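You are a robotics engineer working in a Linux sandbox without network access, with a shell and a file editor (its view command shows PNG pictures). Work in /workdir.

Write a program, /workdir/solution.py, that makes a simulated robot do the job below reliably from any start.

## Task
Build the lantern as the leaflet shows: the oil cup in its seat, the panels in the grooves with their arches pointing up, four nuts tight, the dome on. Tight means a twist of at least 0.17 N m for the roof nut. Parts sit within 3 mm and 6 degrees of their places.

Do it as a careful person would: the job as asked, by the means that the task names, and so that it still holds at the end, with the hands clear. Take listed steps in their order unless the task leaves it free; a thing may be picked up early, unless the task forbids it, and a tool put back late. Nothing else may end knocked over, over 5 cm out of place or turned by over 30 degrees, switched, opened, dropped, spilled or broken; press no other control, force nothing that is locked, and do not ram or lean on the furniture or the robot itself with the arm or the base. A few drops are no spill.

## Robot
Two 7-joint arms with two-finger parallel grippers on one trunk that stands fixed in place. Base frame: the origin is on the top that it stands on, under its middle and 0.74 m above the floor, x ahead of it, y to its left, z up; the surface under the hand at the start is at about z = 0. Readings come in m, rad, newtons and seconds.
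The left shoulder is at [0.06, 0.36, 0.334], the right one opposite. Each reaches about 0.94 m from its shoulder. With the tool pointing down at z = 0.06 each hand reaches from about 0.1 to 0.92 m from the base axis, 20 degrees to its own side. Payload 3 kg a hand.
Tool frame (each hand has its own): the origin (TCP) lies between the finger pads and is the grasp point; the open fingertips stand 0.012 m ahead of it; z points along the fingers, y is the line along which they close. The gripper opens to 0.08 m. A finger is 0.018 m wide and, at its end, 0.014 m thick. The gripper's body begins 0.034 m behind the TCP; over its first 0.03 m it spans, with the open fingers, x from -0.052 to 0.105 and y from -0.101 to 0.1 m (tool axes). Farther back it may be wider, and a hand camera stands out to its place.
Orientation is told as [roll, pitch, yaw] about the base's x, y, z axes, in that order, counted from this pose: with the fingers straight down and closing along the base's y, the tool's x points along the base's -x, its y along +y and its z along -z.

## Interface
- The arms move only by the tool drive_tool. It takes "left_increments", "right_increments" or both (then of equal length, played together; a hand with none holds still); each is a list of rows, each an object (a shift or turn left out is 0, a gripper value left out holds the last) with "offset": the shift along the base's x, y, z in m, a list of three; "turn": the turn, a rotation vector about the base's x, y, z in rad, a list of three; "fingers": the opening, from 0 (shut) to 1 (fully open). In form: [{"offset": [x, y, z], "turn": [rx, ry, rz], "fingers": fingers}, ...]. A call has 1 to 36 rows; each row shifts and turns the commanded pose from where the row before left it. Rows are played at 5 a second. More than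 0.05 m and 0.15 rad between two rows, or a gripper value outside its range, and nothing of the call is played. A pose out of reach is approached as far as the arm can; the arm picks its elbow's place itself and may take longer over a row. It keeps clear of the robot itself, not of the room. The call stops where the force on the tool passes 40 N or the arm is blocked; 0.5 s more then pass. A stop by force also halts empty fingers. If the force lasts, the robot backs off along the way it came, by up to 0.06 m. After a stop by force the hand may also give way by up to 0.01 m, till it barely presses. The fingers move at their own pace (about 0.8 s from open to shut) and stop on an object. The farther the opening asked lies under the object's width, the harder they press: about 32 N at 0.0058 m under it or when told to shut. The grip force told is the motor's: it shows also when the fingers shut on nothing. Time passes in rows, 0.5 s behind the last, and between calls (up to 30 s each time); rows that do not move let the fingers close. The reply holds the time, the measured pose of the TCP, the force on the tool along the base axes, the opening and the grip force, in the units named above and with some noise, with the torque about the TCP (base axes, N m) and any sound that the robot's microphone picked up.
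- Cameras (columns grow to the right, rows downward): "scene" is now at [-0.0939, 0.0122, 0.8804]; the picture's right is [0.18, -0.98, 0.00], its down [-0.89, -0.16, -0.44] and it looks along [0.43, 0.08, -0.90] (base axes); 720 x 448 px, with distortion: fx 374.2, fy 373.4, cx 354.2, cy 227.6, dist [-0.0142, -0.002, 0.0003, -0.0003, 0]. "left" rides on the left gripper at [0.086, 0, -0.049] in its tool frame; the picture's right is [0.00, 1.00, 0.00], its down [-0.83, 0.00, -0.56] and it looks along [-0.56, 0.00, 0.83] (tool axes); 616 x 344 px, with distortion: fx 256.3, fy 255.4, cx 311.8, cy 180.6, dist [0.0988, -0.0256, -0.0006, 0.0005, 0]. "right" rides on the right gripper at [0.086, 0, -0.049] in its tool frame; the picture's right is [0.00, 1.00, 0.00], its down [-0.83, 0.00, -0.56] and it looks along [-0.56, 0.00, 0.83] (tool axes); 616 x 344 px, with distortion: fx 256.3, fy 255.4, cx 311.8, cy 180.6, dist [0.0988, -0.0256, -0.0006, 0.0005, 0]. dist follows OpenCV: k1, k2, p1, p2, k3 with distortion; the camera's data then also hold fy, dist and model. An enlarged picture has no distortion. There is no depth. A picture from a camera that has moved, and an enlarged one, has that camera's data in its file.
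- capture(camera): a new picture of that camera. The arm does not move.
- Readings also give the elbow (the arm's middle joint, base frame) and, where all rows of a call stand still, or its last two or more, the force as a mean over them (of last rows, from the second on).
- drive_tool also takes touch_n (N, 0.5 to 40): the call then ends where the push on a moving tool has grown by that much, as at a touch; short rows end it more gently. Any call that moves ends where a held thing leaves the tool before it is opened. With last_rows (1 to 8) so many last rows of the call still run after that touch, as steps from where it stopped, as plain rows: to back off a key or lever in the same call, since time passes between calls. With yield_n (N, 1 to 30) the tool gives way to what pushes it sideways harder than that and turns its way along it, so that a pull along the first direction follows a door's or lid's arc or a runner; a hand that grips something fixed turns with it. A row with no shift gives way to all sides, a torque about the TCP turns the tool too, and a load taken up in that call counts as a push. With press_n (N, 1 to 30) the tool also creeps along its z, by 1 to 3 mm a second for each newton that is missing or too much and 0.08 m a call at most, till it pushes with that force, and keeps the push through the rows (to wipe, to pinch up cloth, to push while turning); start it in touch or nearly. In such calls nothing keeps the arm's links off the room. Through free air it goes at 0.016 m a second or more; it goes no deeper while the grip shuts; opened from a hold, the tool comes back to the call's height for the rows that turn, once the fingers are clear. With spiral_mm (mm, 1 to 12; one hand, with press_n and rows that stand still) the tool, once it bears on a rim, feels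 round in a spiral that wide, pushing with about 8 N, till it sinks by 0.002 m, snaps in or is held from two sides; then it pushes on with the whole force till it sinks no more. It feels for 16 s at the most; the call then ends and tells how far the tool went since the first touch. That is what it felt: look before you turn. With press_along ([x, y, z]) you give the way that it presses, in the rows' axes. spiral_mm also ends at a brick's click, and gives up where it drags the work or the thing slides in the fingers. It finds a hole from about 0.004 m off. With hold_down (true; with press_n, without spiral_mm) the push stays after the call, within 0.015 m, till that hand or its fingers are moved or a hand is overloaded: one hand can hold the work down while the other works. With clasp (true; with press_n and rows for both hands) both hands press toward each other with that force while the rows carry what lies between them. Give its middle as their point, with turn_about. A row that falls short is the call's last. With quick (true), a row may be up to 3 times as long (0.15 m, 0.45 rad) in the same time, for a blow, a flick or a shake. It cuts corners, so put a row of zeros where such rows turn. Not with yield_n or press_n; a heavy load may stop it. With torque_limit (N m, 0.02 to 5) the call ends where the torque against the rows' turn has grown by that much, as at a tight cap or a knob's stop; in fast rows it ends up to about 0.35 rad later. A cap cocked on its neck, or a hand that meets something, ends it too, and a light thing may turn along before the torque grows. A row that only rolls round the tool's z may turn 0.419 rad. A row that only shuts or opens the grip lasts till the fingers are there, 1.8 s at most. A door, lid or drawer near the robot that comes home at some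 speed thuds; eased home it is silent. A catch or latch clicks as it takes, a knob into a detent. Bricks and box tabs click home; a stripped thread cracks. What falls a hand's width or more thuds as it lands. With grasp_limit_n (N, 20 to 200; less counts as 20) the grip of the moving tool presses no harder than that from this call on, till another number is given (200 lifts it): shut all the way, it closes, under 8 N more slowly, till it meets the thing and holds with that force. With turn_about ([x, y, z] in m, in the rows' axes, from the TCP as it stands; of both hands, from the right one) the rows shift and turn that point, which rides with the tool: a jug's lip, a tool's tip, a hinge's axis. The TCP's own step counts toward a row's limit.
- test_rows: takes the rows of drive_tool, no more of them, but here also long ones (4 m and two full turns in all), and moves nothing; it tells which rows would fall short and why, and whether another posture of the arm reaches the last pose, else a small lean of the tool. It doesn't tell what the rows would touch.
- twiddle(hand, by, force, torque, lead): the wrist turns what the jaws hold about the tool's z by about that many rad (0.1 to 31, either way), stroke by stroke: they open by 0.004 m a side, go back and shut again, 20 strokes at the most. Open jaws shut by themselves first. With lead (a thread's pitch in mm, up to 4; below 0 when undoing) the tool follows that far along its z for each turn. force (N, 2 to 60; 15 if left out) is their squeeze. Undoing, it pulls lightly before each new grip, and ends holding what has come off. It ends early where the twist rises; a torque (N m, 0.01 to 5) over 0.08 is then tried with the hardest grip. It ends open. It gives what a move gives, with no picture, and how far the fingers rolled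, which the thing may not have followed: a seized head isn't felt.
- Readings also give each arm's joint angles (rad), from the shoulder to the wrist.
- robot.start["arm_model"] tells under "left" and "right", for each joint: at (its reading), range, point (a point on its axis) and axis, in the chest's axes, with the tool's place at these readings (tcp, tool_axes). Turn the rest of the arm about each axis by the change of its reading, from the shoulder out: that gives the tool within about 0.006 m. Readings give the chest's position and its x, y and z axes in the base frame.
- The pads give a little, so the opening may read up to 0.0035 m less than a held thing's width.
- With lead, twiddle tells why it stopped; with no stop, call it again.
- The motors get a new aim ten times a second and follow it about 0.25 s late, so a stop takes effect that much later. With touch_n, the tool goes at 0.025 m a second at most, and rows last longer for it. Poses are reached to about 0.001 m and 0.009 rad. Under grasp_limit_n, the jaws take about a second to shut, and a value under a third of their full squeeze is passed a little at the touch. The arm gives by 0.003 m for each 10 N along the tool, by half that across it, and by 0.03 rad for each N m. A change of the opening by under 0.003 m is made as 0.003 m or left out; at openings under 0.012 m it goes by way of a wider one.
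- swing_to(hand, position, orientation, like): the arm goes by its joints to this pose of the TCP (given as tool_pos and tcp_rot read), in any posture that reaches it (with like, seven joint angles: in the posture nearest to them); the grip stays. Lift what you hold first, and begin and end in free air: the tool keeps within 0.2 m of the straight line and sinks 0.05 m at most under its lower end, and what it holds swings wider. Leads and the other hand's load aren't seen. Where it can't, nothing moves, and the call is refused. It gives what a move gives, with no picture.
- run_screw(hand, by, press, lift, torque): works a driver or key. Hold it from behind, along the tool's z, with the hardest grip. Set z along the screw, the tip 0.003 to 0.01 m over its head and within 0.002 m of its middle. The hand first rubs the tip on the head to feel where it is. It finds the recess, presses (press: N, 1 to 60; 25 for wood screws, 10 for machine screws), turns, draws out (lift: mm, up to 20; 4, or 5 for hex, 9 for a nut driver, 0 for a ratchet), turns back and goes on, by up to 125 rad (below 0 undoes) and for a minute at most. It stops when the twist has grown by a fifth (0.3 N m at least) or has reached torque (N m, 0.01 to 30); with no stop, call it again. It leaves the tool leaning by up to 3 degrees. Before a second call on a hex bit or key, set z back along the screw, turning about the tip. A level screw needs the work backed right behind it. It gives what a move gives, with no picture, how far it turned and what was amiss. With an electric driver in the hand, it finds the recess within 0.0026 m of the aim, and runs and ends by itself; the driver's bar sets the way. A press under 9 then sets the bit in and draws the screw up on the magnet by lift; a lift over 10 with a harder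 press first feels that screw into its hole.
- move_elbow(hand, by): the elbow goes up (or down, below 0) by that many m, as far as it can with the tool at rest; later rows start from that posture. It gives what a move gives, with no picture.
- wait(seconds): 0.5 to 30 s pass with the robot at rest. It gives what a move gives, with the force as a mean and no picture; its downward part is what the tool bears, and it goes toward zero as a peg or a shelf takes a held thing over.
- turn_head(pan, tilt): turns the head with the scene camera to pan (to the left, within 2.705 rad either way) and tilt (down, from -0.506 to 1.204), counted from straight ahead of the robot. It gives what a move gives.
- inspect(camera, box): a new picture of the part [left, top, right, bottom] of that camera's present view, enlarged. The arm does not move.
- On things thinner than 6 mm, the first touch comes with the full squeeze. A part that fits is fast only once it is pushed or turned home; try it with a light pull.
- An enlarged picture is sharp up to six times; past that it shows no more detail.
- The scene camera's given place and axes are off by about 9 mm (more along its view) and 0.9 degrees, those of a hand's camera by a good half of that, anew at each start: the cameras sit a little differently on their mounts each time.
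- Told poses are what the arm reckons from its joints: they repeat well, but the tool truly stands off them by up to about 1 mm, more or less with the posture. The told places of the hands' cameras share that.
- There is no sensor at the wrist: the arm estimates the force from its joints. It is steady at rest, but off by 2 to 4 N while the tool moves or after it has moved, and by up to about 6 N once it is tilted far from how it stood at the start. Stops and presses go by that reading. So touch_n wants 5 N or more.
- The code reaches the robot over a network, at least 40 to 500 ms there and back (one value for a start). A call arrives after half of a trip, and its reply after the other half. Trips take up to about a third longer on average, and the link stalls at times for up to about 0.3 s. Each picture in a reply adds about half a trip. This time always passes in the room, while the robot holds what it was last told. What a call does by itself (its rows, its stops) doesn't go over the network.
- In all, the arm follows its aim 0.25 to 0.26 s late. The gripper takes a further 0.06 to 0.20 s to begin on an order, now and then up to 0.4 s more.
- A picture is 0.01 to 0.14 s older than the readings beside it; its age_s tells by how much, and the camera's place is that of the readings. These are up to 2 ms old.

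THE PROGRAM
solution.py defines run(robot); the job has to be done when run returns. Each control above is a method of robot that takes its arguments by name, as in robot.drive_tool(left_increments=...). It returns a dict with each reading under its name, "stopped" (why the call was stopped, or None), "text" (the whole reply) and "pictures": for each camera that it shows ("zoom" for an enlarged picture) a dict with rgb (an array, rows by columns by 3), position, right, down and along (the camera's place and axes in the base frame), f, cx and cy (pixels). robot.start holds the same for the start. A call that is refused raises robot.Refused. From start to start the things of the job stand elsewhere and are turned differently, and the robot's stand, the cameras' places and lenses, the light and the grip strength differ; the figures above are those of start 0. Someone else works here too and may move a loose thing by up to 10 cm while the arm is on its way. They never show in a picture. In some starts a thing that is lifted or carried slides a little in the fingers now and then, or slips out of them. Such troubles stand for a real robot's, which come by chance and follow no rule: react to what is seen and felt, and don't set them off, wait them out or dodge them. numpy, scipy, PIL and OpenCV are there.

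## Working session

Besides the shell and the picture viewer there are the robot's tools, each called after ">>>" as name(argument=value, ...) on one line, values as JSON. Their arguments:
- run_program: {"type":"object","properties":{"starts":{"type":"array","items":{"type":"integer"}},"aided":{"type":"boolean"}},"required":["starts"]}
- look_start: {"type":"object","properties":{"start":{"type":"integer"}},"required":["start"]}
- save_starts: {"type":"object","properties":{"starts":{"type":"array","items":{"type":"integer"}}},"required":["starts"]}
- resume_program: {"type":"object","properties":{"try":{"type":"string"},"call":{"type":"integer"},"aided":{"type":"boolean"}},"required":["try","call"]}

Start 0 reads:
t: 0.0
left_tool_pos: [0.3396, 0.4255, 0.2958]
left_tcp_rot: [0.0, 0.0, 0.0]
left_contact_force: [0.0, 0.0, 0.0]
left_wrist_torque: [0.0, 0.0, 0.0]
left_opening: 0.0799
left_grasp_force: 0.1
left_joint angles: [-0.005, -0.855, -0.227, 2.885, -0.192, 1.107, -0.068]
left_elbow: [-0.126, 0.3779, 0.6022]
right_tool_pos: [0.6011, 0.1183, 0.2742]
right_tcp_rot: [0.0, 0.0, 0.0]
right_contact_force: [0.0, 0.0, 0.0]
right_wrist_torque: [0.0, 0.0, 0.0]
right_opening: 0.0799
right_grasp_force: 0.1
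right_joint angles: [0.67, 0.604, 0.073, 1.349, -0.044, 1.19, 0.747]
right_elbow: [0.2502, -0.202, 0.548]
chest position: [-0.0, -0.0, 0.3338]
chest axes: [[1.0, 0.0, 0.0], [0.0, 1.0, 0.0], [0.0, 0.0, 1.0]]
head pan, tilt: [0.182, 1.121]
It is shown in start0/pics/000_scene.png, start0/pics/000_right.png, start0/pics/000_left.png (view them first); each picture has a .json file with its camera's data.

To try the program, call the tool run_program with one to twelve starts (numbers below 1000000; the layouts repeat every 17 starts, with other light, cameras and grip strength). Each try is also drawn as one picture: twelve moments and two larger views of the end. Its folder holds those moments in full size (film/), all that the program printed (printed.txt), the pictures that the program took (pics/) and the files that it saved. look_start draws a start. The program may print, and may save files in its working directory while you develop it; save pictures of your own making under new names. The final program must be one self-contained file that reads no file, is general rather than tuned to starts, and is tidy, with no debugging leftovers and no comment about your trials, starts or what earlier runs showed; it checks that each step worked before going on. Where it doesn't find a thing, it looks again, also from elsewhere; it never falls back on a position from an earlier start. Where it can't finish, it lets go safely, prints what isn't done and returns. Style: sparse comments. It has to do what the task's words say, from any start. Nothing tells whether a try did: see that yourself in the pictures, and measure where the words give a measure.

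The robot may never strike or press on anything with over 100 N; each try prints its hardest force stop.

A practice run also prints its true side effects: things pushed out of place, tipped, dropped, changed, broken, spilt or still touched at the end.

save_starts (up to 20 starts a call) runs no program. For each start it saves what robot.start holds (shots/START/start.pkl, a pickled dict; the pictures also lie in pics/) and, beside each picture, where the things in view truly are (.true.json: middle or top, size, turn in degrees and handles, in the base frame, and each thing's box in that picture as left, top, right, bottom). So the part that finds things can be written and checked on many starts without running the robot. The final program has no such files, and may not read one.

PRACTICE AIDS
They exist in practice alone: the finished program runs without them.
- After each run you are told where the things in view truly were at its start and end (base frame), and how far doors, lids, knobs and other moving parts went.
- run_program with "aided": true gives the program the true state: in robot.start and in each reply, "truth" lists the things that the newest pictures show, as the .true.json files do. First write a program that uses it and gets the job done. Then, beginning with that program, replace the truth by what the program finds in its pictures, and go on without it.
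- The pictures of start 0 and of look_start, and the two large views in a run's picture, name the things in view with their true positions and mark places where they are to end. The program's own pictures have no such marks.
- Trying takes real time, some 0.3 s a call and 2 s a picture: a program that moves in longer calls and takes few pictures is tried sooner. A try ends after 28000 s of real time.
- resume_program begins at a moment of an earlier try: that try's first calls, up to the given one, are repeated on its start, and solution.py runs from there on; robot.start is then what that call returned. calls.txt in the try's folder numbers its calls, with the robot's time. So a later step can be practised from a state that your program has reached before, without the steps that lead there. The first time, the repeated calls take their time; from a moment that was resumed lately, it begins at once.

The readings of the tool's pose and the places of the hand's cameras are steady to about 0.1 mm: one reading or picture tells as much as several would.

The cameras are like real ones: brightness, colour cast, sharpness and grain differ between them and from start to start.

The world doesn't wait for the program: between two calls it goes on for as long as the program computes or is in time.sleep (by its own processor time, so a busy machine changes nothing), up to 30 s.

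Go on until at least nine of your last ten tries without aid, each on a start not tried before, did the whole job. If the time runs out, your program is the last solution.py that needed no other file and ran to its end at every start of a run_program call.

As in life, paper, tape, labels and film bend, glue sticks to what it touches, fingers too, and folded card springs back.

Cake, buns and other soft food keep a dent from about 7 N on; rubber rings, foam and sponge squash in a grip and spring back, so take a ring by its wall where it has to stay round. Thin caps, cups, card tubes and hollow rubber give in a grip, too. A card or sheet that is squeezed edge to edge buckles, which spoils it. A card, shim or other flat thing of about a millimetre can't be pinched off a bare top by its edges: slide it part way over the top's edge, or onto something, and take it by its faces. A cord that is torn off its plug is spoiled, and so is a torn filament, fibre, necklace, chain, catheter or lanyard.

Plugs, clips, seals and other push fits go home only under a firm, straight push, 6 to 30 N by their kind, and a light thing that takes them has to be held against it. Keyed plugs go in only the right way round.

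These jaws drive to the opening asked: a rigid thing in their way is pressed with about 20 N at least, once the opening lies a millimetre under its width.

```bash
cd /workdir; ls -laR . | head -50; cat start0/pics/*.json; nproc; free -g; python3 -c "import cv2, scipy, numpy; print(cv2.__version__, scipy.__version__, numpy.__version__)"
```

```text
.:
total 16
drwxr-xr-x  4 agent agent 4096 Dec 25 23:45 .
drwxr-xr-x 22 root  root  4096 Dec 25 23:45 ..
drwxr-xr-x  2 agent agent 4096 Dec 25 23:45 pics
drwxr-xr-x  3 agent agent 4096 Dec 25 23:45 start0

./pics:
total 8
drwxr-xr-x 2 agent agent 4096 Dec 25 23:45 .
drwxr-xr-x 4 agent agent 4096 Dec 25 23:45 ..

./start0:
total 12
drwxr-xr-x 3 agent agent 4096 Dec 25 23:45 .
drwxr-xr-x 4 agent agent 4096 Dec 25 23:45 ..
drwxr-xr-x 2 agent agent 4096 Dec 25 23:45 pics

./start0/pics:
total 968
drwxr-xr-x 2 agent agent   4096 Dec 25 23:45 .
drwxr-xr-x 3 agent agent   4096 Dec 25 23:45 ..
-rw-r--r-- 1 agent agent    274 Jan  1  1970 000_left.json
-rw-r--r-- 1 agent agent 246445 Jan  1  1970 000_left.png
-rw-r--r-- 1 agent agent    274 Jan  1  1970 000_right.json
-rw-r--r-- 1 agent agent 283797 Jan  1  1970 000_right.png
-rw-r--r-- 1 agent agent    278 Jan  1  1970 000_scene.json
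-rw-r--r-- 1 agent agent 431267 Jan  1  1970 000_scene.png
{"position": [0.2531, 0.4254, 0.3446], "right": [0.0005, 1.0, -0.0004], "down": [0.827, -0.0001, 0.5623], "along": [0.5623, -0.0006, -0.827], "f": 256.3, "cx": 311.8, "cy": 180.6, "fy": 255.4, "dist": [0.0988, -0.0256, -0.0006, 0.0005, 0], "model": "radial", "age_s": 0.049}{"position": [0.5151, 0.1179, 0.3232], "right": [0.0006, 1.0, -0.0003], "down": [0.827, -0.0003, 0.5622], "along": [0.5622, -0.0006, -0.827], "f": 256.3, "cx": 311.8, "cy": 180.6, "fy": 255.4, "dist": [0.0988, -0.0256, -0.0006, 0.0005, 0], "model": "radial", "age_s": 0.024}{"position": [-0.0939, 0.0122, 0.8804], "right": [0.1812, -0.9835, 0.0], "down": [-0.8853, -0.1631, -0.4355], "along": [0.4283, 0.0789, -0.9002], "f": 374.2, "cx": 354.2, "cy": 227.6, "fy": 373.4, "dist": [-0.0142, -0.002, 0.0003, -0.0003, 0], "model": "radial", "age_s": 0.047}2
               total        used        free      shared  buff/cache   available
Mem:               3           0           3           0           0           3
Swap:              0           0           0
4.12.0 1.16.1 2.3.5
```

View /workdir/start0/pics/000_scene.png

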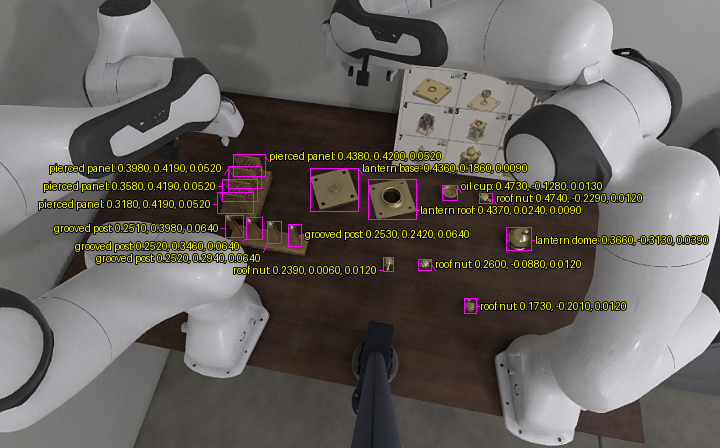

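View /workdir/start0/pics/000_right.png

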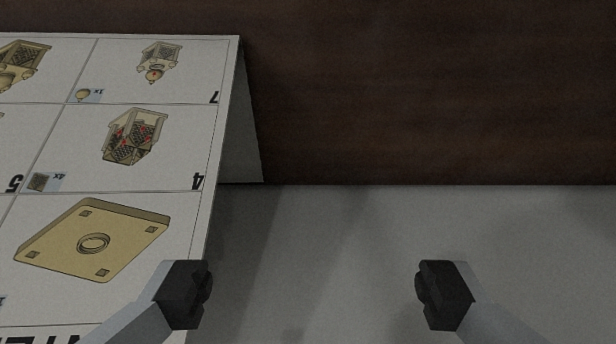

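View /workdir/start0/pics/000_left.png

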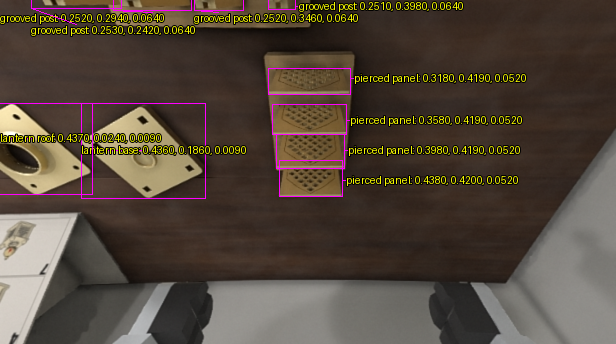

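>>> save_starts(starts=[0,1,2,3,4,5,6,7,8,9,10,11,12,13,14,15,16])

```text
shots/0: start.pkl, pics/000_scene.true.json, pics/000_right.true.json, pics/000_left.true.json
shots/1: start.pkl, pics/000_scene.true.json, pics/000_right.true.json, pics/000_left.true.json
shots/2: start.pkl, pics/000_scene.true.json, pics/000_right.true.json, pics/000_left.true.json
shots/3: start.pkl, pics/000_scene.true.json, pics/000_right.true.json, pics/000_left.true.json
shots/4: start.pkl, pics/000_scene.true.json, pics/000_right.true.json, pics/000_left.true.json
shots/5: start.pkl, pics/000_scene.true.json, pics/000_right.true.json, pics/000_left.true.json
shots/6: start.pkl, pics/000_scene.true.json, pics/000_right.true.json, pics/000_left.true.json
shots/7: start.pkl, pics/000_scene.true.json, pics/000_right.true.json, pics/000_left.true.json
shots/8: start.pkl, pics/000_scene.true.json, pics/000_right.true.json, pics/000_left.true.json
shots/9: start.pkl, pics/000_scene.true.json, pics/000_right.true.json, pics/000_left.true.json
shots/10: start.pkl, pics/000_scene.true.json, pics/000_right.true.json, pics/000_left.true.json
shots/11: start.pkl, pics/000_scene.true.json, pics/000_right.true.json, pics/000_left.true.json
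shots/12: start.pkl, pics/000_scene.true.json, pics/000_right.true.json, pics/000_left.true.json
shots/13: start.pkl, pics/000_scene.true.json, pics/000_right.true.json, pics/000_left.true.json
shots/14: start.pkl, pics/000_scene.true.json, pics/000_right.true.json, pics/000_left.true.json
shots/15: start.pkl, pics/000_scene.true.json, pics/000_right.true.json, pics/000_left.true.json
shots/16: start.pkl, pics/000_scene.true.json, pics/000_right.true.json, pics/000_left.true.json
```

```bash
cd /workdir; ls shots/0 shots/0/pics; cat shots/0/pics/000_scene.true.json; echo; python3 -c "
import pickle
s=pickle.load(open('shots/0/start.pkl','rb'))
for k,v in s.items():
    if k=='pictures':
        for c,p in v.items(): print(c,{a:(b if a!='rgb' else b.shape) for a,b in p.items()})
    else: print(k,':',v)
"
```

```text
shots/0:
pics
start.pkl

shots/0/pics:
000_left.json
000_left.png
000_left.true.json
000_right.json
000_right.png
000_right.true.json
000_scene.json
000_scene.png
000_scene.true.json
{"time_s": 0.0, "things": [{"name": "lantern base", "centre": [0.436, 0.186, 0.009], "size": [0.11, 0.11, 0.018], "yaw": 117.0, "tilt": 0, "foot_top_z": [0.0, 0.018], "box": [310, 168, 358, 211]}, {"name": "oil cup", "centre": [0.473, -0.128, 0.013], "size": [0.04, 0.04, 0.026], "yaw": -3.0, "tilt": 0, "foot_top_z": [0.0, 0.026], "box": [442, 185, 457, 200]}, {"name": "lantern roof", "centre": [0.437, 0.024, 0.009], "size": [0.11, 0.11, 0.018], "yaw": -157.0, "tilt": 0, "foot_top_z": [0.0, 0.018], "box": [368, 179, 416, 219]}, {"name": "grooved post", "centre": [0.251, 0.398, 0.064], "size": [0.014, 0.014, 0.115], "yaw": -89.0, "tilt": 0, "foot_top_z": [0.006, 0.121], "box": [225, 215, 243, 237]}, {"name": "pierced panel", "centre": [0.318, 0.419, 0.052], "size": [0.074, 0.002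, 0.091], "yaw": -90.0, "tilt": 2, "foot_top_z": [0.006, 0.097], "box": [217, 192, 253, 213]}, {"name": "grooved post", "centre": [0.252, 0.346, 0.064], "size": [0.014, 0.014, 0.115], "yaw": -89.0, "tilt": 0, "foot_top_z": [0.006, 0.121], "box": [246, 217, 262, 239]}, {"name": "pierced panel", "centre": [0.358, 0.419, 0.052], "size": [0.074, 0.002, 0.091], "yaw": -90.0, "tilt": 2, "foot_top_z": [0.006, 0.097], "box": [222, 179, 257, 201]}, {"name": "grooved post", "centre": [0.252, 0.294, 0.064], "size": [0.014, 0.014, 0.115], "yaw": -89.0, "tilt": 0, "foot_top_z": [0.006, 0.121], "box": [267, 221, 281, 243]}, {"name": "pierced panel", "centre": [0.398, 0.419, 0.052], "size": [0.074, 0.002, 0.091], "yaw": -90.0, "tilt": 2, "foot_top_z": [0.006, 0.097], "box": [228, 166, 261, 188]}, {"name": "grooved post", "centre": [0.253, 0.242, 0.064], "size": [0.014, 0.014, 0.115], "yaw": -89.0, "tilt": 0, "foot_top_z": [0.006, 0.121], "box": [288, 224, 301, 246]}, {"name": "pierced panel", "centre": [0.438, 0.42, 0.052], "size": [0.074, 0.002, 0.091], "yaw": -90.0, "tilt": 2, "foot_top_z": [0.006, 0.097], "box": [233, 154, 265, 176]}, {"name": "lantern dome", "centre": [0.366, -0.313, 0.039], "size": [0.057, 0.057, 0.078], "yaw": 72.0, "tilt": 0, "foot_top_z": [0.0, 0.078], "box": [506, 227, 531, 250]}, {"name": "roof nut", "centre": [0.26, -0.088, 0.012], "size": [0.025, 0.025, 0.033], "yaw": -47.0, "tilt": 93, "foot_top_z": [-0.001, 0.026], "box": [418, 259, 431, 270]}, {"name": "roof nut", "centre": [0.474, -0.229, 0.012], "size": [0.025, 0.025, 0.033], "yaw": -112.0, "tilt": 93, "foot_top_z": [-0.001, 0.026], "box": [479, 193, 492, 203]}, {"name": "roof nut", "centre": [0.173, -0.201, 0.012], "size": [0.025, 0.025, 0.033], "yaw": 14.0, "tilt": 93, "foot_top_z": [-0.001, 0.026],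 "box": [464, 298, 476, 313]}, {"name": "roof nut", "centre": [0.239, 0.006, 0.012], "size": [0.025, 0.025, 0.033], "yaw": -176.0, "tilt": 93, "foot_top_z": [-0.001, 0.026], "box": [383, 257, 393, 271]}]}
stopped : None
text : t: 0.0
left_tool_pos: [0.3396, 0.4255, 0.2958]
left_tcp_rot: [0.0, 0.0, 0.0]
left_contact_force: [0.0, 0.0, 0.0]
left_wrist_torque: [0.0, 0.0, 0.0]
left_opening: 0.0799
left_grasp_force: 0.1
left_joint angles: [-0.005, -0.855, -0.227, 2.885, -0.192, 1.107, -0.068]
left_elbow: [-0.126, 0.3779, 0.6022]
right_tool_pos: [0.6011, 0.1183, 0.2742]
right_tcp_rot: [0.0, 0.0, 0.0]
right_contact_force: [0.0, 0.0, 0.0]
right_wrist_torque: [0.0, 0.0, 0.0]
right_opening: 0.0799
right_grasp_force: 0.1
right_joint angles: [0.67, 0.604, 0.073, 1.349, -0.044, 1.19, 0.747]
right_elbow: [0.2502, -0.202, 0.548]
chest position: [-0.0, -0.0, 0.3338]
chest axes: [[1.0, 0.0, 0.0], [0.0, 1.0, 0.0], [0.0, 0.0, 1.0]]
head pan, tilt: [0.182, 1.121]
t : 0.0
left_tool_pos : [0.3396, 0.4255, 0.2958]
left_tcp_rot : [0.0, 0.0, 0.0]
left_contact_force : [0.0, 0.0, 0.0]
left_wrist_torque : [0.0, 0.0, 0.0]
left_opening : 0.0799
left_grasp_force : 0.1
left_joint angles : [-0.005, -0.855, -0.227, 2.885, -0.192, 1.107, -0.068]
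left_elbow : [-0.126, 0.3779, 0.6022]
right_tool_pos : [0.6011, 0.1183, 0.2742]
right_tcp_rot : [0.0, 0.0, 0.0]
right_contact_force : [0.0, 0.0, 0.0]
right_wrist_torque : [0.0, 0.0, 0.0]
right_opening : 0.0799
right_grasp_force : 0.1
right_joint angles : [0.67, 0.604, 0.073, 1.349, -0.044, 1.19, 0.747]
right_elbow : [0.2502, -0.202, 0.548]
chest position : [-0.0, -0.0, 0.3338]
chest axes : [[1.0, 0.0, 0.0], [0.0, 1.0, 0.0], [0.0, 0.0, 1.0]]
head pan, tilt : [0.182, 1.121]
scene {'position': array([-0.0939,  0.0122,  0.8804]), 'right': array([ 0.1812, -0.9835,  0.    ]), 'down': array([-0.8853, -0.1631, -0.4355]), 'along': array([ 0.4283,  0.0789, -0.9002]), 'f': 374.2, 'cx': 354.2, 'cy': 227.6, 'fy': 373.4, 'dist': array([-0.0142, -0.002 ,  0.0003, -0.0003,  0.    ]), 'model': 'radial', 'age_s': 0.047, 'rgb': (448, 720, 3)}
right {'position': array([0.5151, 0.1179, 0.3232]), 'right': array([ 6.e-04,  1.e+00, -3.e-04]), 'down': array([ 8.270e-01, -3.000e-04,  5.622e-01]), 'along': array([ 5.622e-01, -6.000e-04, -8.270e-01]), 'f': 256.3, 'cx': 311.8, 'cy': 180.6, 'fy': 255.4, 'dist': array([ 0.0988, -0.0256, -0.0006,  0.0005,  0.    ]), 'model': 'radial', 'age_s': 0.024, 'rgb': (344, 616, 3)}
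left {'position': array([0.2531, 0.4254, 0.3446]), 'right': array([ 5.e-04,  1.e+00, -4.e-04]), 'down': array([ 8.270e-01, -1.000e-04,  5.623e-01]), 'along': array([ 5.623e-01, -6.000e-04, -8.270e-01]), 'f': 256.3, 'cx': 311.8, 'cy': 180.6, 'fy': 255.4, 'dist': array([ 0.0988, -0.0256, -0.0006,  0.0005,  0.    ]), 'model': 'radial', 'age_s': 0.049, 'rgb': (344, 616, 3)}
arm_model : {'left': {'at': [-0.00489, -0.85556, -0.22707, 2.88433, -0.19111, 1.10741, -0.06877], 'range': [[-2.86234, 2.86234], [-1.72788, 1.72788], [-2.86234, 2.86234], [0.10472, 3.03687], [-2.86234, 2.86234], [-0.57596, 3.12414], [-3.64774, 2.07694]], 'point': [[0.06, 0.36, 0.0], [0.06, 0.36, 0.0], [-0.1785, 0.3588, 0.2073], [-0.1259, 0.3777, 0.268], [0.2518, 0.4195, 0.1687], [0.2518, 0.4195, 0.1687], [0.3396, 0.4255, 0.0617]], 'axis': [[0.0, 0.0, -1.0], [-0.0049, 1.0, 0.0], [0.7549, 0.0037, -0.6558], [-0.1524, 0.9736, -0.1699], [-0.8924, -0.0616, 0.4471], [-0.0689, 0.9976, 0.0], [0.0001, 0.0, 1.0]], 'slides': [False, False, False, False, False, False, False], 'tcp': [0.3396, 0.4255, -0.0383], 'tool_axes': [[-1.0, -0.0001, 0.0001], [-0.0001, 1.0, 0.0], [-0.0001, 0.0, -1.0]]}, 'right': {'at': [0.67021, 0.60353, 0.07295, 1.34949, -0.04451, 1.19031, 0.74683], 'range': [[-2.86234, 2.86234], [-1.72788, 1.72788], [-2.86234, 2.86234], [0.10472, 3.03687], [-2.86234, 2.86234], [-0.57596, 3.12414], [-3.64774, 2.07694]], 'point': [[0.06, -0.36, 0.0], [0.06, -0.36, 0.0], [0.2006, -0.2486, 0.2602], [0.2499, -0.2018, 0.2135], [0.5365, 0.0585, 0.1474], [0.5365, 0.0585, 0.1474], [0.6011, 0.1182, 0.0403]], 'axis': [[0.0, 0.0, 1.0], [-0.6211, 0.7837, 0.0], [0.4448, 0.3525, 0.8233], [-0.6665, 0.7444, 0.0414], [0.6813, 0.6307, -0.3715], [-0.6793, 0.7339, 0.0001], [-0.0001, 0.0, -1.0]], 'slides': [False, False, False, False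, False, False, False], 'tcp': [0.6011, 0.1182, -0.0597], 'tool_axes': [[-1.0, 0.0001, 0.0001], [0.0, 1.0, 0.0], [-0.0001, 0.0, -1.0]]}}
```

```bash
cd /workdir; python3 -c "
import json,pickle,numpy as np
for i in range(17):
    s=pickle.load(open(f'shots/{i}/start.pkl','rb'))
    print('---',i,s['left_tool_pos'],s['right_tool_pos'],s['left_tcp_rot'],s['right_tcp_rot'],s['head pan, tilt'],s['chest position'], s['pictures']['scene']['position'])
    seen=[]
    for c in ['scene','left','right']:
        for t in json.load(open(f'shots/{i}/pics/000_{c}.true.json'))['things']:
            k=(t['name'],tuple(t['centre']))
            if k not in [a for a,b in seen]: seen.append((k,t))
    seen.sort(key=lambda x:x[0])
    for k,t in seen: print('   ',t['name'],t['centre'],t['size'],t['yaw'],t['tilt'],t['foot_top_z'], {a:b for a,b in t.items() if a not in('name','centre','size','yaw','tilt','foot_top_z','box')} or '')
" | head -200
python3 -c "
import cv2,numpy as np
ims=[cv2.imread(f'/workdir/shots/{i}/pics/000_scene.png') for i in range(17)]
print([i.shape for i in ims])
import os; os.makedirs('/workdir/v',exist_ok=True)
for k in range(3):
    g=ims[k*6:k*6+6]
    while len(g)<6: g.append(g[0]*0)
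    cv2.imwrite(f'/workdir/v/m{k}.png',np.vstack([np.hstack(g[j*2:j*2+2]) for j in range(3)]))
"
```

```text
--- 0 [0.3396, 0.4255, 0.2958] [0.6011, 0.1183, 0.2742] [0.0, 0.0, 0.0] [0.0, 0.0, 0.0] [0.182, 1.121] [-0.0, -0.0, 0.3338] [-0.0939  0.0122  0.8804]
    grooved post [0.251, 0.398, 0.064] [0.014, 0.014, 0.115] -89.0 0 [0.006, 0.121] 
    grooved post [0.252, 0.294, 0.064] [0.014, 0.014, 0.115] -89.0 0 [0.006, 0.121] 
    grooved post [0.252, 0.346, 0.064] [0.014, 0.014, 0.115] -89.0 0 [0.006, 0.121] 
    grooved post [0.253, 0.242, 0.064] [0.014, 0.014, 0.115] -89.0 0 [0.006, 0.121] 
    lantern base [0.436, 0.186, 0.009] [0.11, 0.11, 0.018] 117.0 0 [0.0, 0.018] 
    lantern dome [0.366, -0.313, 0.039] [0.057, 0.057, 0.078] 72.0 0 [0.0, 0.078] 
    lantern roof [0.437, 0.024, 0.009] [0.11, 0.11, 0.018] -157.0 0 [0.0, 0.018] 
    oil cup [0.473, -0.128, 0.013] [0.04, 0.04, 0.026] -3.0 0 [0.0, 0.026] 
    pierced panel [0.318, 0.419, 0.052] [0.074, 0.002, 0.091] -90.0 2 [0.006, 0.097] 
    pierced panel [0.358, 0.419, 0.052] [0.074, 0.002, 0.091] -90.0 2 [0.006, 0.097] 
    pierced panel [0.398, 0.419, 0.052] [0.074, 0.002, 0.091] -90.0 2 [0.006, 0.097] 
    pierced panel [0.438, 0.42, 0.052] [0.074, 0.002, 0.091] -90.0 2 [0.006, 0.097] 
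    roof nut [0.173, -0.201, 0.012] [0.025, 0.025, 0.033] 14.0 93 [-0.001, 0.026] 
    roof nut [0.239, 0.006, 0.012] [0.025, 0.025, 0.033] -176.0 93 [-0.001, 0.026] 
    roof nut [0.26, -0.088, 0.012] [0.025, 0.025, 0.033] -47.0 93 [-0.001, 0.026] 
    roof nut [0.474, -0.229, 0.012] [0.025, 0.025, 0.033] -112.0 93 [-0.001, 0.026] 
--- 1 [0.3397, 0.51, 0.2946] [0.5546, 0.0778, 0.3106] [0.0, 0.002, -0.003] [0.0, 0.0, 0.0] [0.347, 1.094] [-0.0001, 0.0, 0.334] [-0.0948  0.0236  0.8822]
    lantern base [0.611, 0.323, 0.009] [0.11, 0.11, 0.018] -41.0 0 [0.0, 0.018] 
    lantern dome [0.5, 0.173, 0.039] [0.057, 0.057, 0.078] -172.0 0 [0.0, 0.078] 
    lantern leaflet [0.622, -0.238, 0.133] [0.42, 0.193, 0.265] -92.0 0 [0.0, 0.265] 
    lantern roof [0.424, 0.047, 0.009] [0.11, 0.11, 0.018] -91.0 0 [0.0, 0.018] 
    oil cup [0.39, 0.227, 0.013] [0.04, 0.04, 0.026] 31.0 0 [0.0, 0.026] 
    panel rack [0.374, 0.419, 0.011] [0.1, 0.15, 0.022] -58.0 0 [0.0, 0.022] 
    pierced panel [0.325, 0.388, 0.052] [0.074, 0.002, 0.091] -58.0 2 [0.006, 0.097] 
    pierced panel [0.359, 0.409, 0.052] [0.074, 0.002, 0.091] -58.0 2 [0.006, 0.097] 
    pierced panel [0.393, 0.43, 0.052] [0.074, 0.002, 0.091] -58.0 2 [0.006, 0.097] 
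    pierced panel [0.427, 0.451, 0.052] [0.074, 0.002, 0.091] -58.0 2 [0.006, 0.097] 
    post rack [0.22, 0.526, 0.008] [0.2, 0.05, 0.016] -80.0 0 [0.0, 0.017] 
    roof nut [0.087, 0.101, 0.012] [0.025, 0.025, 0.033] -175.0 93 [-0.001, 0.026] 
    roof nut [0.22, 0.192, 0.012] [0.025, 0.025, 0.033] 13.0 93 [-0.001, 0.026] 
    roof nut [0.274, 0.168, 0.012] [0.025, 0.025, 0.033] 99.0 93 [-0.001, 0.026] 
    roof nut [0.46, -0.103, 0.012] [0.025, 0.025, 0.033] -175.0 93 [-0.001, 0.026] 
--- 2 [0.5574, 0.3747, 0.265] [0.5251, -0.105, 0.3311] [0.0, 0.0, 0.0] [0.0, 0.0, 0.0] [-0.19, 1.157] [-0.0001, -0.0002, 0.334] [-0.097  -0.0121  0.8779]
    grooved post [0.207, 0.276, 0.064] [0.014, 0.014, 0.115] -87.0 0 [0.006, 0.121] 
    grooved post [0.21, 0.224, 0.064] [0.014, 0.014, 0.115] -87.0 0 [0.006, 0.121] 
    grooved post [0.213, 0.172, 0.064] [0.014, 0.014, 0.115] -87.0 0 [0.006, 0.121] 
    grooved post [0.215, 0.12, 0.064] [0.014, 0.014, 0.115] -87.0 0 [0.006, 0.121] 
    lantern base [0.37, 0.021, 0.009] [0.11, 0.11, 0.018] -120.0 0 [0.0, 0.018] 
    lantern dome [0.261, -0.355, 0.039] [0.057, 0.057, 0.078] 115.0 0 [0.0, 0.078] 
    lantern roof [0.147, -0.131, 0.009] [0.11, 0.11, 0.018] 147.0 0 [0.0, 0.018] 
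    oil cup [0.232, 0.004, 0.013] [0.04, 0.04, 0.026] -139.0 0 [0.0, 0.026] 
    pierced panel [0.399, 0.226, 0.052] [0.074, 0.002, 0.091] -101.0 2 [0.006, 0.097] 
    pierced panel [0.438, 0.219, 0.052] [0.074, 0.002, 0.091] -101.0 2 [0.006, 0.097] 
    pierced panel [0.478, 0.211, 0.052] [0.074, 0.002, 0.091] -101.0 2 [0.006, 0.097] 
    pierced panel [0.517, 0.203, 0.052] [0.074, 0.002, 0.091] -101.0 2 [0.006, 0.097] 
    roof nut [0.25, -0.445, 0.012] [0.025, 0.025, 0.033] -139.0 93 [-0.001, 0.026] 
    roof nut [0.259, -0.171, 0.012] [0.025, 0.025, 0.033] -44.0 93 [-0.001, 0.026] 
    roof nut [0.375, -0.227, 0.012] [0.025, 0.025, 0.033] 148.0 93 [-0.001, 0.026] 
    roof nut [0.439, -0.155, 0.012] [0.025, 0.025, 0.033] -175.0 93 [-0.001, 0.026] 
--- 3 [0.6242, 0.2404, 0.2515] [0.5147, -0.2272, 0.2921] [0.0, 0.002, 0.0] [0.0, 0.0, 0.0] [-0.091, 1.101] [-0.0001, 0.0, 0.3342] [-0.0916 -0.0063  0.8816]
    grooved post [0.172, 0.166, 0.064] [0.014, 0.014, 0.115] -112.0 0 [0.006, 0.121] 
    grooved post [0.192, 0.214, 0.064] [0.014, 0.014, 0.115] -112.0 0 [0.006, 0.121] 
    grooved post [0.211, 0.262, 0.064] [0.014, 0.014, 0.115] -112.0 0 [0.006, 0.121] 
    grooved post [0.231, 0.311, 0.064] [0.014, 0.014, 0.115] -112.0 0 [0.006, 0.121] 
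    lantern base [0.314, 0.006, 0.009] [0.11, 0.11, 0.018] 80.0 0 [0.0, 0.018] 
    lantern dome [0.439, -0.507, 0.039] [0.057, 0.057, 0.078] 62.0 0 [0.0, 0.078] 
    lantern roof [0.534, -0.056, 0.009] [0.11, 0.11, 0.018] -90.0 0 [0.0, 0.018] 
    oil cup [0.253, -0.341, 0.013] [0.04, 0.04, 0.026] 7.0 0 [0.0, 0.026] 
    pierced panel [0.302, 0.27, 0.052] [0.074, 0.002, 0.091] -91.0 2 [0.006, 0.097] 
    pierced panel [0.342, 0.27, 0.052] [0.074, 0.002, 0.091] -91.0 2 [0.006, 0.097] 
    pierced panel [0.382, 0.269, 0.052] [0.074, 0.002, 0.091] -91.0 2 [0.006, 0.097] 
    pierced panel [0.422, 0.269, 0.052] [0.074, 0.002, 0.091] -91.0 2 [0.006, 0.097] 
    roof nut [0.271, -0.201, 0.012] [0.025, 0.025, 0.033] 26.0 93 [-0.001, 0.026] 
    roof nut [0.358, -0.229, 0.012] [0.025, 0.025, 0.033] 151.0 93 [-0.001, 0.026] 
    roof nut [0.397, -0.161, 0.012] [0.025, 0.025, 0.033] 119.0 93 [-0.001, 0.026] 
    roof nut [0.472, -0.418, 0.012] [0.025, 0.025, 0.033] -160.0 93 [-0.001, 0.026] 
--- 4 [0.4634, 0.4864, 0.3281] [0.6501, -0.0447, 0.2623] [0.0, 0.0, 0.002] [0.002, 0.0, 0.0] [0.157, 1.065] [0.0001, -0.0001, 0.3339] [-0.0891  0.0112  0.8843]
    grooved post [0.202, 0.228, 0.064] [0.014, 0.014, 0.115] -114.0 0 [0.006, 0.121] 
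    grooved post [0.223, 0.275, 0.064] [0.014, 0.014, 0.115] -114.0 0 [0.006, 0.121] 
    grooved post [0.243, 0.323, 0.064] [0.014, 0.014, 0.115] -114.0 0 [0.006, 0.121] 
    grooved post [0.264, 0.371, 0.064] [0.014, 0.014, 0.115] -114.0 0 [0.006, 0.121] 
    lantern base [0.302, 0.08, 0.009] [0.11, 0.11, 0.018] -31.0 0 [0.0, 0.018] 
    lantern dome [0.533, 0.002, 0.039] [0.057, 0.057, 0.078] -57.0 0 [0.0, 0.078] 
    lantern roof [0.333, -0.1, 0.009] [0.11, 0.11, 0.018] -173.0 0 [0.0, 0.018] 
    oil cup [0.405, -0.207, 0.013] [0.04, 0.04, 0.026] 143.0 0 [0.0, 0.026] 
    pierced panel [0.466, 0.288, 0.052] [0.074, 0.002, 0.091] -104.0 2 [0.006, 0.097] 
    pierced panel [0.505, 0.279, 0.052] [0.074, 0.002, 0.091] -104.0 2 [0.006, 0.097] 
    pierced panel [0.544, 0.269, 0.052] [0.074, 0.002, 0.091] -104.0 2 [0.006, 0.097] 
    pierced panel [0.583, 0.26, 0.052] [0.074, 0.002, 0.091] -104.0 2 [0.006, 0.097] 
    roof nut [0.179, 0.044, 0.012] [0.025, 0.025, 0.033] -130.0 93 [-0.001, 0.026] 
    roof nut [0.232, -0.091, 0.012] [0.025, 0.025, 0.033] 19.0 93 [-0.001, 0.026] 
    roof nut [0.322, -0.227, 0.012] [0.025, 0.025, 0.033] 19.0 93 [-0.001, 0.026] 
    roof nut [0.402, -0.391, 0.012] [0.025, 0.025, 0.033] -52.0 93 [-0.001, 0.026] 
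--- 5 [0.5572, 0.2119, 0.2935] [0.5752, -0.3403, 0.3097] [0.0, 0.0, 0.0] [0.0, 0.002, 0.002] [-0.056, 1.079] [0.0, 0.0, 0.334] [-0.0896 -0.0039  0.8832]
    grooved post [0.166, 0.143, 0.064] [0.014, 0.014, 0.115] -119.0 0 [0.006, 0.121] 
    grooved post [0.191, 0.189, 0.064] [0.014, 0.014, 0.115] -119.0 0 [0.006, 0.121] 
    grooved post [0.216, 0.234, 0.064] [0.014, 0.014, 0.115] -119.0 0 [0.006, 0.121] 
    grooved post [0.242, 0.28, 0.064] [0.014, 0.014, 0.115] -119.0 0 [0.006, 0.121] 
    lantern base [0.376, -0.107, 0.009] [0.11, 0.11, 0.018] 178.0 0 [0.0, 0.018] 
    lantern dome [0.305, -0.319, 0.039] [0.057, 0.057, 0.078] 112.0 0 [0.0, 0.078] 
    lantern roof [0.548, -0.047, 0.009] [0.11, 0.11, 0.018] -95.0 0 [0.0, 0.018] 
    oil cup [0.197, -0.096, 0.013] [0.04, 0.04, 0.026] -85.0 0 [0.0, 0.026] 
    pierced panel [0.471, 0.125, 0.052] [0.074, 0.002, 0.091] -74.0 2 [0.006, 0.097] 
    pierced panel [0.509, 0.136, 0.052] [0.074, 0.002, 0.091] -74.0 2 [0.006, 0.097] 
    pierced panel [0.547, 0.147, 0.052] [0.074, 0.002, 0.091] -74.0 2 [0.006, 0.097] 
    pierced panel [0.586, 0.159, 0.052] [0.074, 0.002, 0.091] -74.0 2 [0.006, 0.097] 
    roof nut [0.248, -0.173, 0.012] [0.025, 0.025, 0.033] -165.0 93 [-0.001, 0.026] 
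    roof nut [0.254, -0.408, 0.012] [0.025, 0.025, 0.033] -40.0 93 [-0.001, 0.026] 
    roof nut [0.3, -0.204, 0.012] [0.025, 0.025, 0.033] 79.0 93 [-0.001, 0.026] 
    roof nut [0.456, -0.311, 0.012] [0.025, 0.025, 0.033] 172.0 93 [-0.001, 0.026] 
--- 6 [0.4703, 0.4989, 0.3478] [0.5557, 0.0656, 0.279] [0.0, 0.0, 0.0] [0.0, 0.0, 0.0] [0.555, 1.073] [-0.0002, -0.0, 0.334] [-0.0997  0.0375  0.8836]
    grooved post [0.233, 0.533, 0.064] [0.014, 0.014, 0.115] -78.0 0 [0.006, 0.121] 
    lantern base [0.467, 0.321, 0.009] [0.11, 0.11, 0.018] 147.0 0 [0.0, 0.018] 
    lantern dome [0.147, 0.161, 0.039] [0.057, 0.057, 0.078] -93.0 0 [0.0, 0.078] 
    lantern leaflet [0.573, -0.124, 0.133] [0.42, 0.193, 0.265] -88.0 0 [0.0, 0.265] 
    lantern roof [0.351, 0.092, 0.009] [0.11, 0.11, 0.018] -42.0 0 [0.0, 0.018] 
    oil cup [0.407, -0.131, 0.013] [0.04, 0.04, 0.026] 87.0 0 [0.0, 0.026] 
    panel rack [0.369, 0.516, 0.011] [0.1, 0.15, 0.022] -117.0 0 [0.0, 0.022] 
    pierced panel [0.317, 0.542, 0.052] [0.074, 0.002, 0.091] -117.0 2 [0.006, 0.097] 
    pierced panel [0.353, 0.524, 0.052] [0.074, 0.002, 0.091] -117.0 2 [0.006, 0.097] 
    pierced panel [0.388, 0.506, 0.052] [0.074, 0.002, 0.091] -117.0 2 [0.006, 0.097] 
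    pierced panel [0.424, 0.488, 0.052] [0.074, 0.002, 0.091] -117.0 2 [0.006, 0.097] 
    roof nut [0.168, 0.273, 0.012] [0.025, 0.025, 0.033] 17.0 93 [-0.001, 0.026] 
    roof nut [0.201, 0.09, 0.012] [0.025, 0.025, 0.033] 125.0 93 [-0.001, 0.026] 
    roof nut [0.31, 0.256, 0.012] [0.025, 0.025, 0.033] -145.0 93 [-0.001, 0.026] 
    roof nut [0.524, 0.147, 0.012] [0.025, 0.025, 0.033] 39.0 93 [-0.001, 0.026] 
--- 7 [0.6348, 0.1885, 0.302] [0.5399, -0.3661, 0.3036] [0.0, 0.002, 0.0] [0.0, 0.0, 0.0] [-0.15, 1.061] [0.0001, 0.0, 0.3341] [-0.0889 -0.0107  0.8844]
    grooved post [0.246, 0.158, 0.064] [0.014, 0.014, 0.115] -106.0 0 [0.006, 0.121] 
    grooved post [0.26, 0.208, 0.064] [0.014, 0.014, 0.115] -106.0 0 [0.006, 0.121] 
    grooved post [0.274, 0.258, 0.064] [0.014, 0.014, 0.115] -106.0 0 [0.006, 0.121] 
    grooved post [0.289, 0.308, 0.064] [0.014, 0.014, 0.115] -106.0 0 [0.006, 0.121] 
    lantern base [0.402, -0.268, 0.009] [0.11, 0.11, 0.018] -106.0 0 [0.0, 0.018] 
    lantern dome [0.295, -0.407, 0.039] [0.057, 0.057, 0.078] -87.0 0 [0.0, 0.078] 
    lantern roof [0.43, 0.043, 0.009] [0.11, 0.11, 0.018] -112.0 0 [0.0, 0.018] 
    oil cup [0.463, -0.407, 0.013] [0.04, 0.04, 0.026] -37.0 0 [0.0, 0.026] 
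    pierced panel [0.42, 0.242, 0.052] [0.074, 0.002, 0.091] -73.0 2 [0.006, 0.097] 
    pierced panel [0.458, 0.254, 0.052] [0.074, 0.002, 0.091] -73.0 2 [0.006, 0.097] 
    pierced panel [0.497, 0.266, 0.052] [0.074, 0.002, 0.091] -73.0 2 [0.006, 0.097] 
    pierced panel [0.535, 0.277, 0.052] [0.074, 0.002, 0.091] -73.0 2 [0.006, 0.097] 
    roof nut [0.17, -0.241, 0.012] [0.025, 0.025, 0.033] -80.0 93 [-0.001, 0.026] 
    roof nut [0.235, -0.174, 0.012] [0.025, 0.025, 0.033] 89.0 93 [-0.001, 0.026] 
    roof nut [0.288, -0.306, 0.012] [0.025, 0.025, 0.033] 149.0 93 [-0.001, 0.026] 
    roof nut [0.381, -0.141, 0.012] [0.025, 0.025, 0.033] -82.0 93 [-0.001, 0.026] 
--- 8 [0.5001, 0.2009, 0.3304] [0.5602, -0.1844, 0.3346] [0.0, 0.0, 0.0] [0.0, 0.0, 0.0] [-0.182, 1.1] [0.0, -0.0001, 0.3341] [-0.0922 -0.0124  0.8817]
    grooved post [0.134, 0.131, 0.064] [0.014, 0.014, 0.115] -120.0 0 [0.006, 0.121] 
    grooved post [0.16, 0.176, 0.064] [0.014, 0.014, 0.115] -120.0 0 [0.006, 0.121] 
    grooved post [0.186, 0.221, 0.064] [0.014, 0.014, 0.115] -120.0 0 [0.006, 0.121] 
    grooved post [0.212, 0.265, 0.064] [0.014, 0.014, 0.115] -120.0 0 [0.006, 0.121] 
    lantern base [0.354, 0.011, 0.009] [0.11, 0.11, 0.018] -28.0 0 [0.0, 0.018] 
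    lantern dome [0.279, -0.246, 0.039] [0.057, 0.057, 0.078] 98.0 0 [0.0, 0.078] 
    lantern roof [0.596, -0.147, 0.009] [0.11, 0.11, 0.018] 100.0 0 [0.0, 0.018] 
    oil cup [0.184, -0.42, 0.013] [0.04, 0.04, 0.026] 14.0 0 [0.0, 0.026] 
    pierced panel [0.344, 0.226, 0.052] [0.074, 0.002, 0.091] -94.0 2 [0.006, 0.097] 
    pierced panel [0.384, 0.223, 0.052] [0.074, 0.002, 0.091] -94.0 2 [0.006, 0.097] 
    pierced panel [0.424, 0.221, 0.052] [0.074, 0.002, 0.091] -94.0 2 [0.006, 0.097] 
    pierced panel [0.463, 0.218, 0.052] [0.074, 0.002, 0.091] -94.0 2 [0.006, 0.097] 
    roof nut [0.193, -0.229, 0.012] [0.025, 0.025, 0.033] -176.0 93 [-0.001, 0.026] 
    roof nut [0.367, -0.463, 0.012] [0.025, 0.025, 0.033] -60.0 93 [-0.001, 0.026] 
    roof nut [0.383, -0.407, 0.012] [0.025, 0.025, 0.033] -91.0 93 [-0.001, 0.026] 
    roof nut [0.485, -0.141, 0.012] [0.025, 0.025, 0.033] -72.0 93 [-0.001, 0.026] 
--- 9 [0.5958, 0.2844, 0.2488] [0.6809, -0.1382, 0.3413] [0.0, 0.002, 0.0] [0.0, 0.0, 0.002] [-0.096, 1.094] [0.0001, -0.0, 0.3339] [-0.0911 -0.0067  0.882 ]
    grooved post [0.243, 0.175, 0.064] [0.014, 0.014, 0.115] -106.0 0 [0.006, 0.121] 
    grooved post [0.257, 0.225, 0.064] [0.014, 0.014, 0.115] -106.0 0 [0.006, 0.121] 
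    grooved post [0.271, 0.275, 0.064] [0.014, 0.014, 0.115] -106.0 0 [0.006, 0.121] 
    grooved post [0.286, 0.325, 0.064] [0.014, 0.014, 0.115] -106.0 0 [0.006, 0.121] 
    lantern base [0.421, 0.089, 0.009] [0.11, 0.11, 0.018] 27.0 0 [0.0, 0.018] 
    lantern dome [0.243, -0.24, 0.039] [0.057, 0.057, 0.078] -162.0 0 [0.0, 0.078] 
    lantern roof [0.202, 0.027, 0.009] [0.11, 0.11, 0.018] 130.0 0 [0.0, 0.018] 
    oil cup [0.565, -0.041, 0.013] [0.04, 0.04, 0.026] -167.0 0 [0.0, 0.026] 
    pierced panel [0.394, 0.272, 0.052] [0.074, 0.002, 0.091] -86.0 2 [0.006, 0.097] 
    pierced panel [0.434, 0.275, 0.052] [0.074, 0.002, 0.091] -86.0 2 [0.006, 0.097] 
    pierced panel [0.474, 0.278, 0.052] [0.074, 0.002, 0.091] -86.0 2 [0.006, 0.097] 
    pierced panel [0.514, 0.281, 0.052] [0.074, 0.002, 0.091] -86.0 2 [0.006, 0.097] 
    roof nut [0.319, -0.314, 0.012] [0.025, 0.025, 0.033] -119.0 93 [-0.001, 0.026] 
    roof nut [0.326, -0.419, 0.012] [0.025, 0.025, 0.033] -106.0 93 [-0.001, 0.026] 
    roof nut [0.381, -0.125, 0.012] [0.025, 0.025, 0.033] -166.0 93 [-0.001, 0.026] 
    roof nut [0.417, -0.174, 0.012] [0.025, 0.025, 0.033] -174.0 93 [-0.001, 0.026] 
--- 10 [0.5438, 0.265, 0.3199] [0.583, -0.2446, 0.2811] [0.0, 0.0, 0.0] [0.0, 0.0, 0.0] [0.052, 1.061] [0.0002, -0.0001, 0.3341] [-0.088   0.0038  0.8845]
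    grooved post [0.238, 0.192, 0.064] [0.014, 0.014, 0.115] -108.0 0 [0.006, 0.121] 
    grooved post [0.253, 0.242, 0.064] [0.014, 0.014, 0.115] -108.0 0 [0.006, 0.121] 
    grooved post [0.269, 0.291, 0.064] [0.014, 0.014, 0.115] -108.0 0 [0.006, 0.121] 
    grooved post [0.285, 0.341, 0.064] [0.014, 0.014, 0.115] -108.0 0 [0.006, 0.121] 
    lantern base [0.363, 0.016, 0.009] [0.11, 0.11, 0.018] -177.0 0 [0.0, 0.018] 
    lantern dome [0.409, -0.154, 0.039] [0.057, 0.057, 0.078] -68.0 0 [0.0, 0.078] 
    lantern roof [0.507, 0.01, 0.009] [0.11, 0.11, 0.018] -89.0 0 [0.0, 0.018] 
    oil cup [0.202, 0.068, 0.013] [0.04, 0.04, 0.026] 43.0 0 [0.0, 0.026] 
    pierced panel [0.474, 0.167, 0.052] [0.074, 0.002, 0.091] -102.0 2 [0.006, 0.097] 
    pierced panel [0.514, 0.159, 0.052] [0.074, 0.002, 0.091] -102.0 2 [0.006, 0.097] 
    pierced panel [0.553, 0.15, 0.052] [0.074, 0.002, 0.091] -102.0 2 [0.006, 0.097] 
    pierced panel [0.592, 0.142, 0.052] [0.074, 0.002, 0.091] -102.0 2 [0.006, 0.097] 
    roof nut [0.205, -0.048, 0.012] [0.025, 0.025, 0.033] -147.0 93 [-0.001, 0.026] 
    roof nut [0.274, -0.389, 0.012] [0.025, 0.025, 0.033] -132.0 93 [-0.001, 0.026] 
    roof nut [0.305, -0.188, 0.012] [0.025, 0.025, 0.033] -21.0 93 [-0.001, 0.026] 
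    roof nut [0.45, -0.232, 0.012] [0.025, 0.025, 0.033] -90.0 93 [-0.001, 0.026] 
--- 11 [0.589, 0.3047, 0.2971] [0.578, -0.166, 0.2481] [-0.001, 0.0, 0.002] [0.0, 0.002, -0.002] [0.021, 1.068] [-0.0001, -0.0, 0.3342] [-0.0887  0.0015  0.8839]
    grooved post [0.16, 0.172, 0.064] [0.014, 0.014, 0.115] -125.0 0 [0.006, 0.121] 
    grooved post [0.19, 0.215, 0.064] [0.014, 0.014, 0.115] -125.0 0 [0.006, 0.121] 
    grooved post [0.219, 0.258, 0.064] [0.014, 0.014, 0.115] -125.0 0 [0.006, 0.121] 
    grooved post [0.249, 0.3, 0.064] [0.014, 0.014, 0.115] -125.0 0 [0.006, 0.121] 
    lantern base [0.45, 0.021, 0.009] [0.11, 0.11, 0.018] -126.0 0 [0.0, 0.018] 
    lantern dome [0.355, -0.403, 0.039] [0.057, 0.057, 0.078] 165.0 0 [0.0, 0.078] 
    lantern roof [0.464, -0.188, 0.009] [0.11, 0.11, 0.018] -85.0 0 [0.0, 0.018] 
    oil cup [0.26, -0.09, 0.013] [0.04, 0.04, 0.026] -122.0 0 [0.0, 0.026] 
    pierced panel [0.375, 0.223, 0.052] [0.074, 0.002, 0.091] -107.0 2 [0.006, 0.097] 
    pierced panel [0.413, 0.212, 0.052] [0.074, 0.002, 0.091] -107.0 2 [0.006, 0.097] 
    pierced panel [0.451, 0.2, 0.052] [0.074, 0.002, 0.091] -107.0 2 [0.006, 0.097] 
    pierced panel [0.49, 0.188, 0.052] [0.074, 0.002, 0.091] -107.0 2 [0.006, 0.097] 
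    roof nut [0.166, -0.064, 0.012] [0.025, 0.025, 0.033] -168.0 93 [-0.001, 0.026] 
    roof nut [0.211, -0.325, 0.012] [0.025, 0.025, 0.033] 178.0 93 [-0.001, 0.026] 
[(448, 720, 3), (448, 720, 3), (448, 720, 3), (448, 720, 3), (448, 720, 3), (448, 720, 3), (448, 720, 3), (448, 720, 3), (448, 720, 3), (448, 720, 3), (448, 720, 3), (448, 720, 3), (448, 720, 3), (448, 720, 3), (448, 720, 3), (448, 720, 3), (448, 720, 3)]Exception ignored on flushing sys.stdout:
BrokenPipeError: [Errno 32] Broken pipe
```

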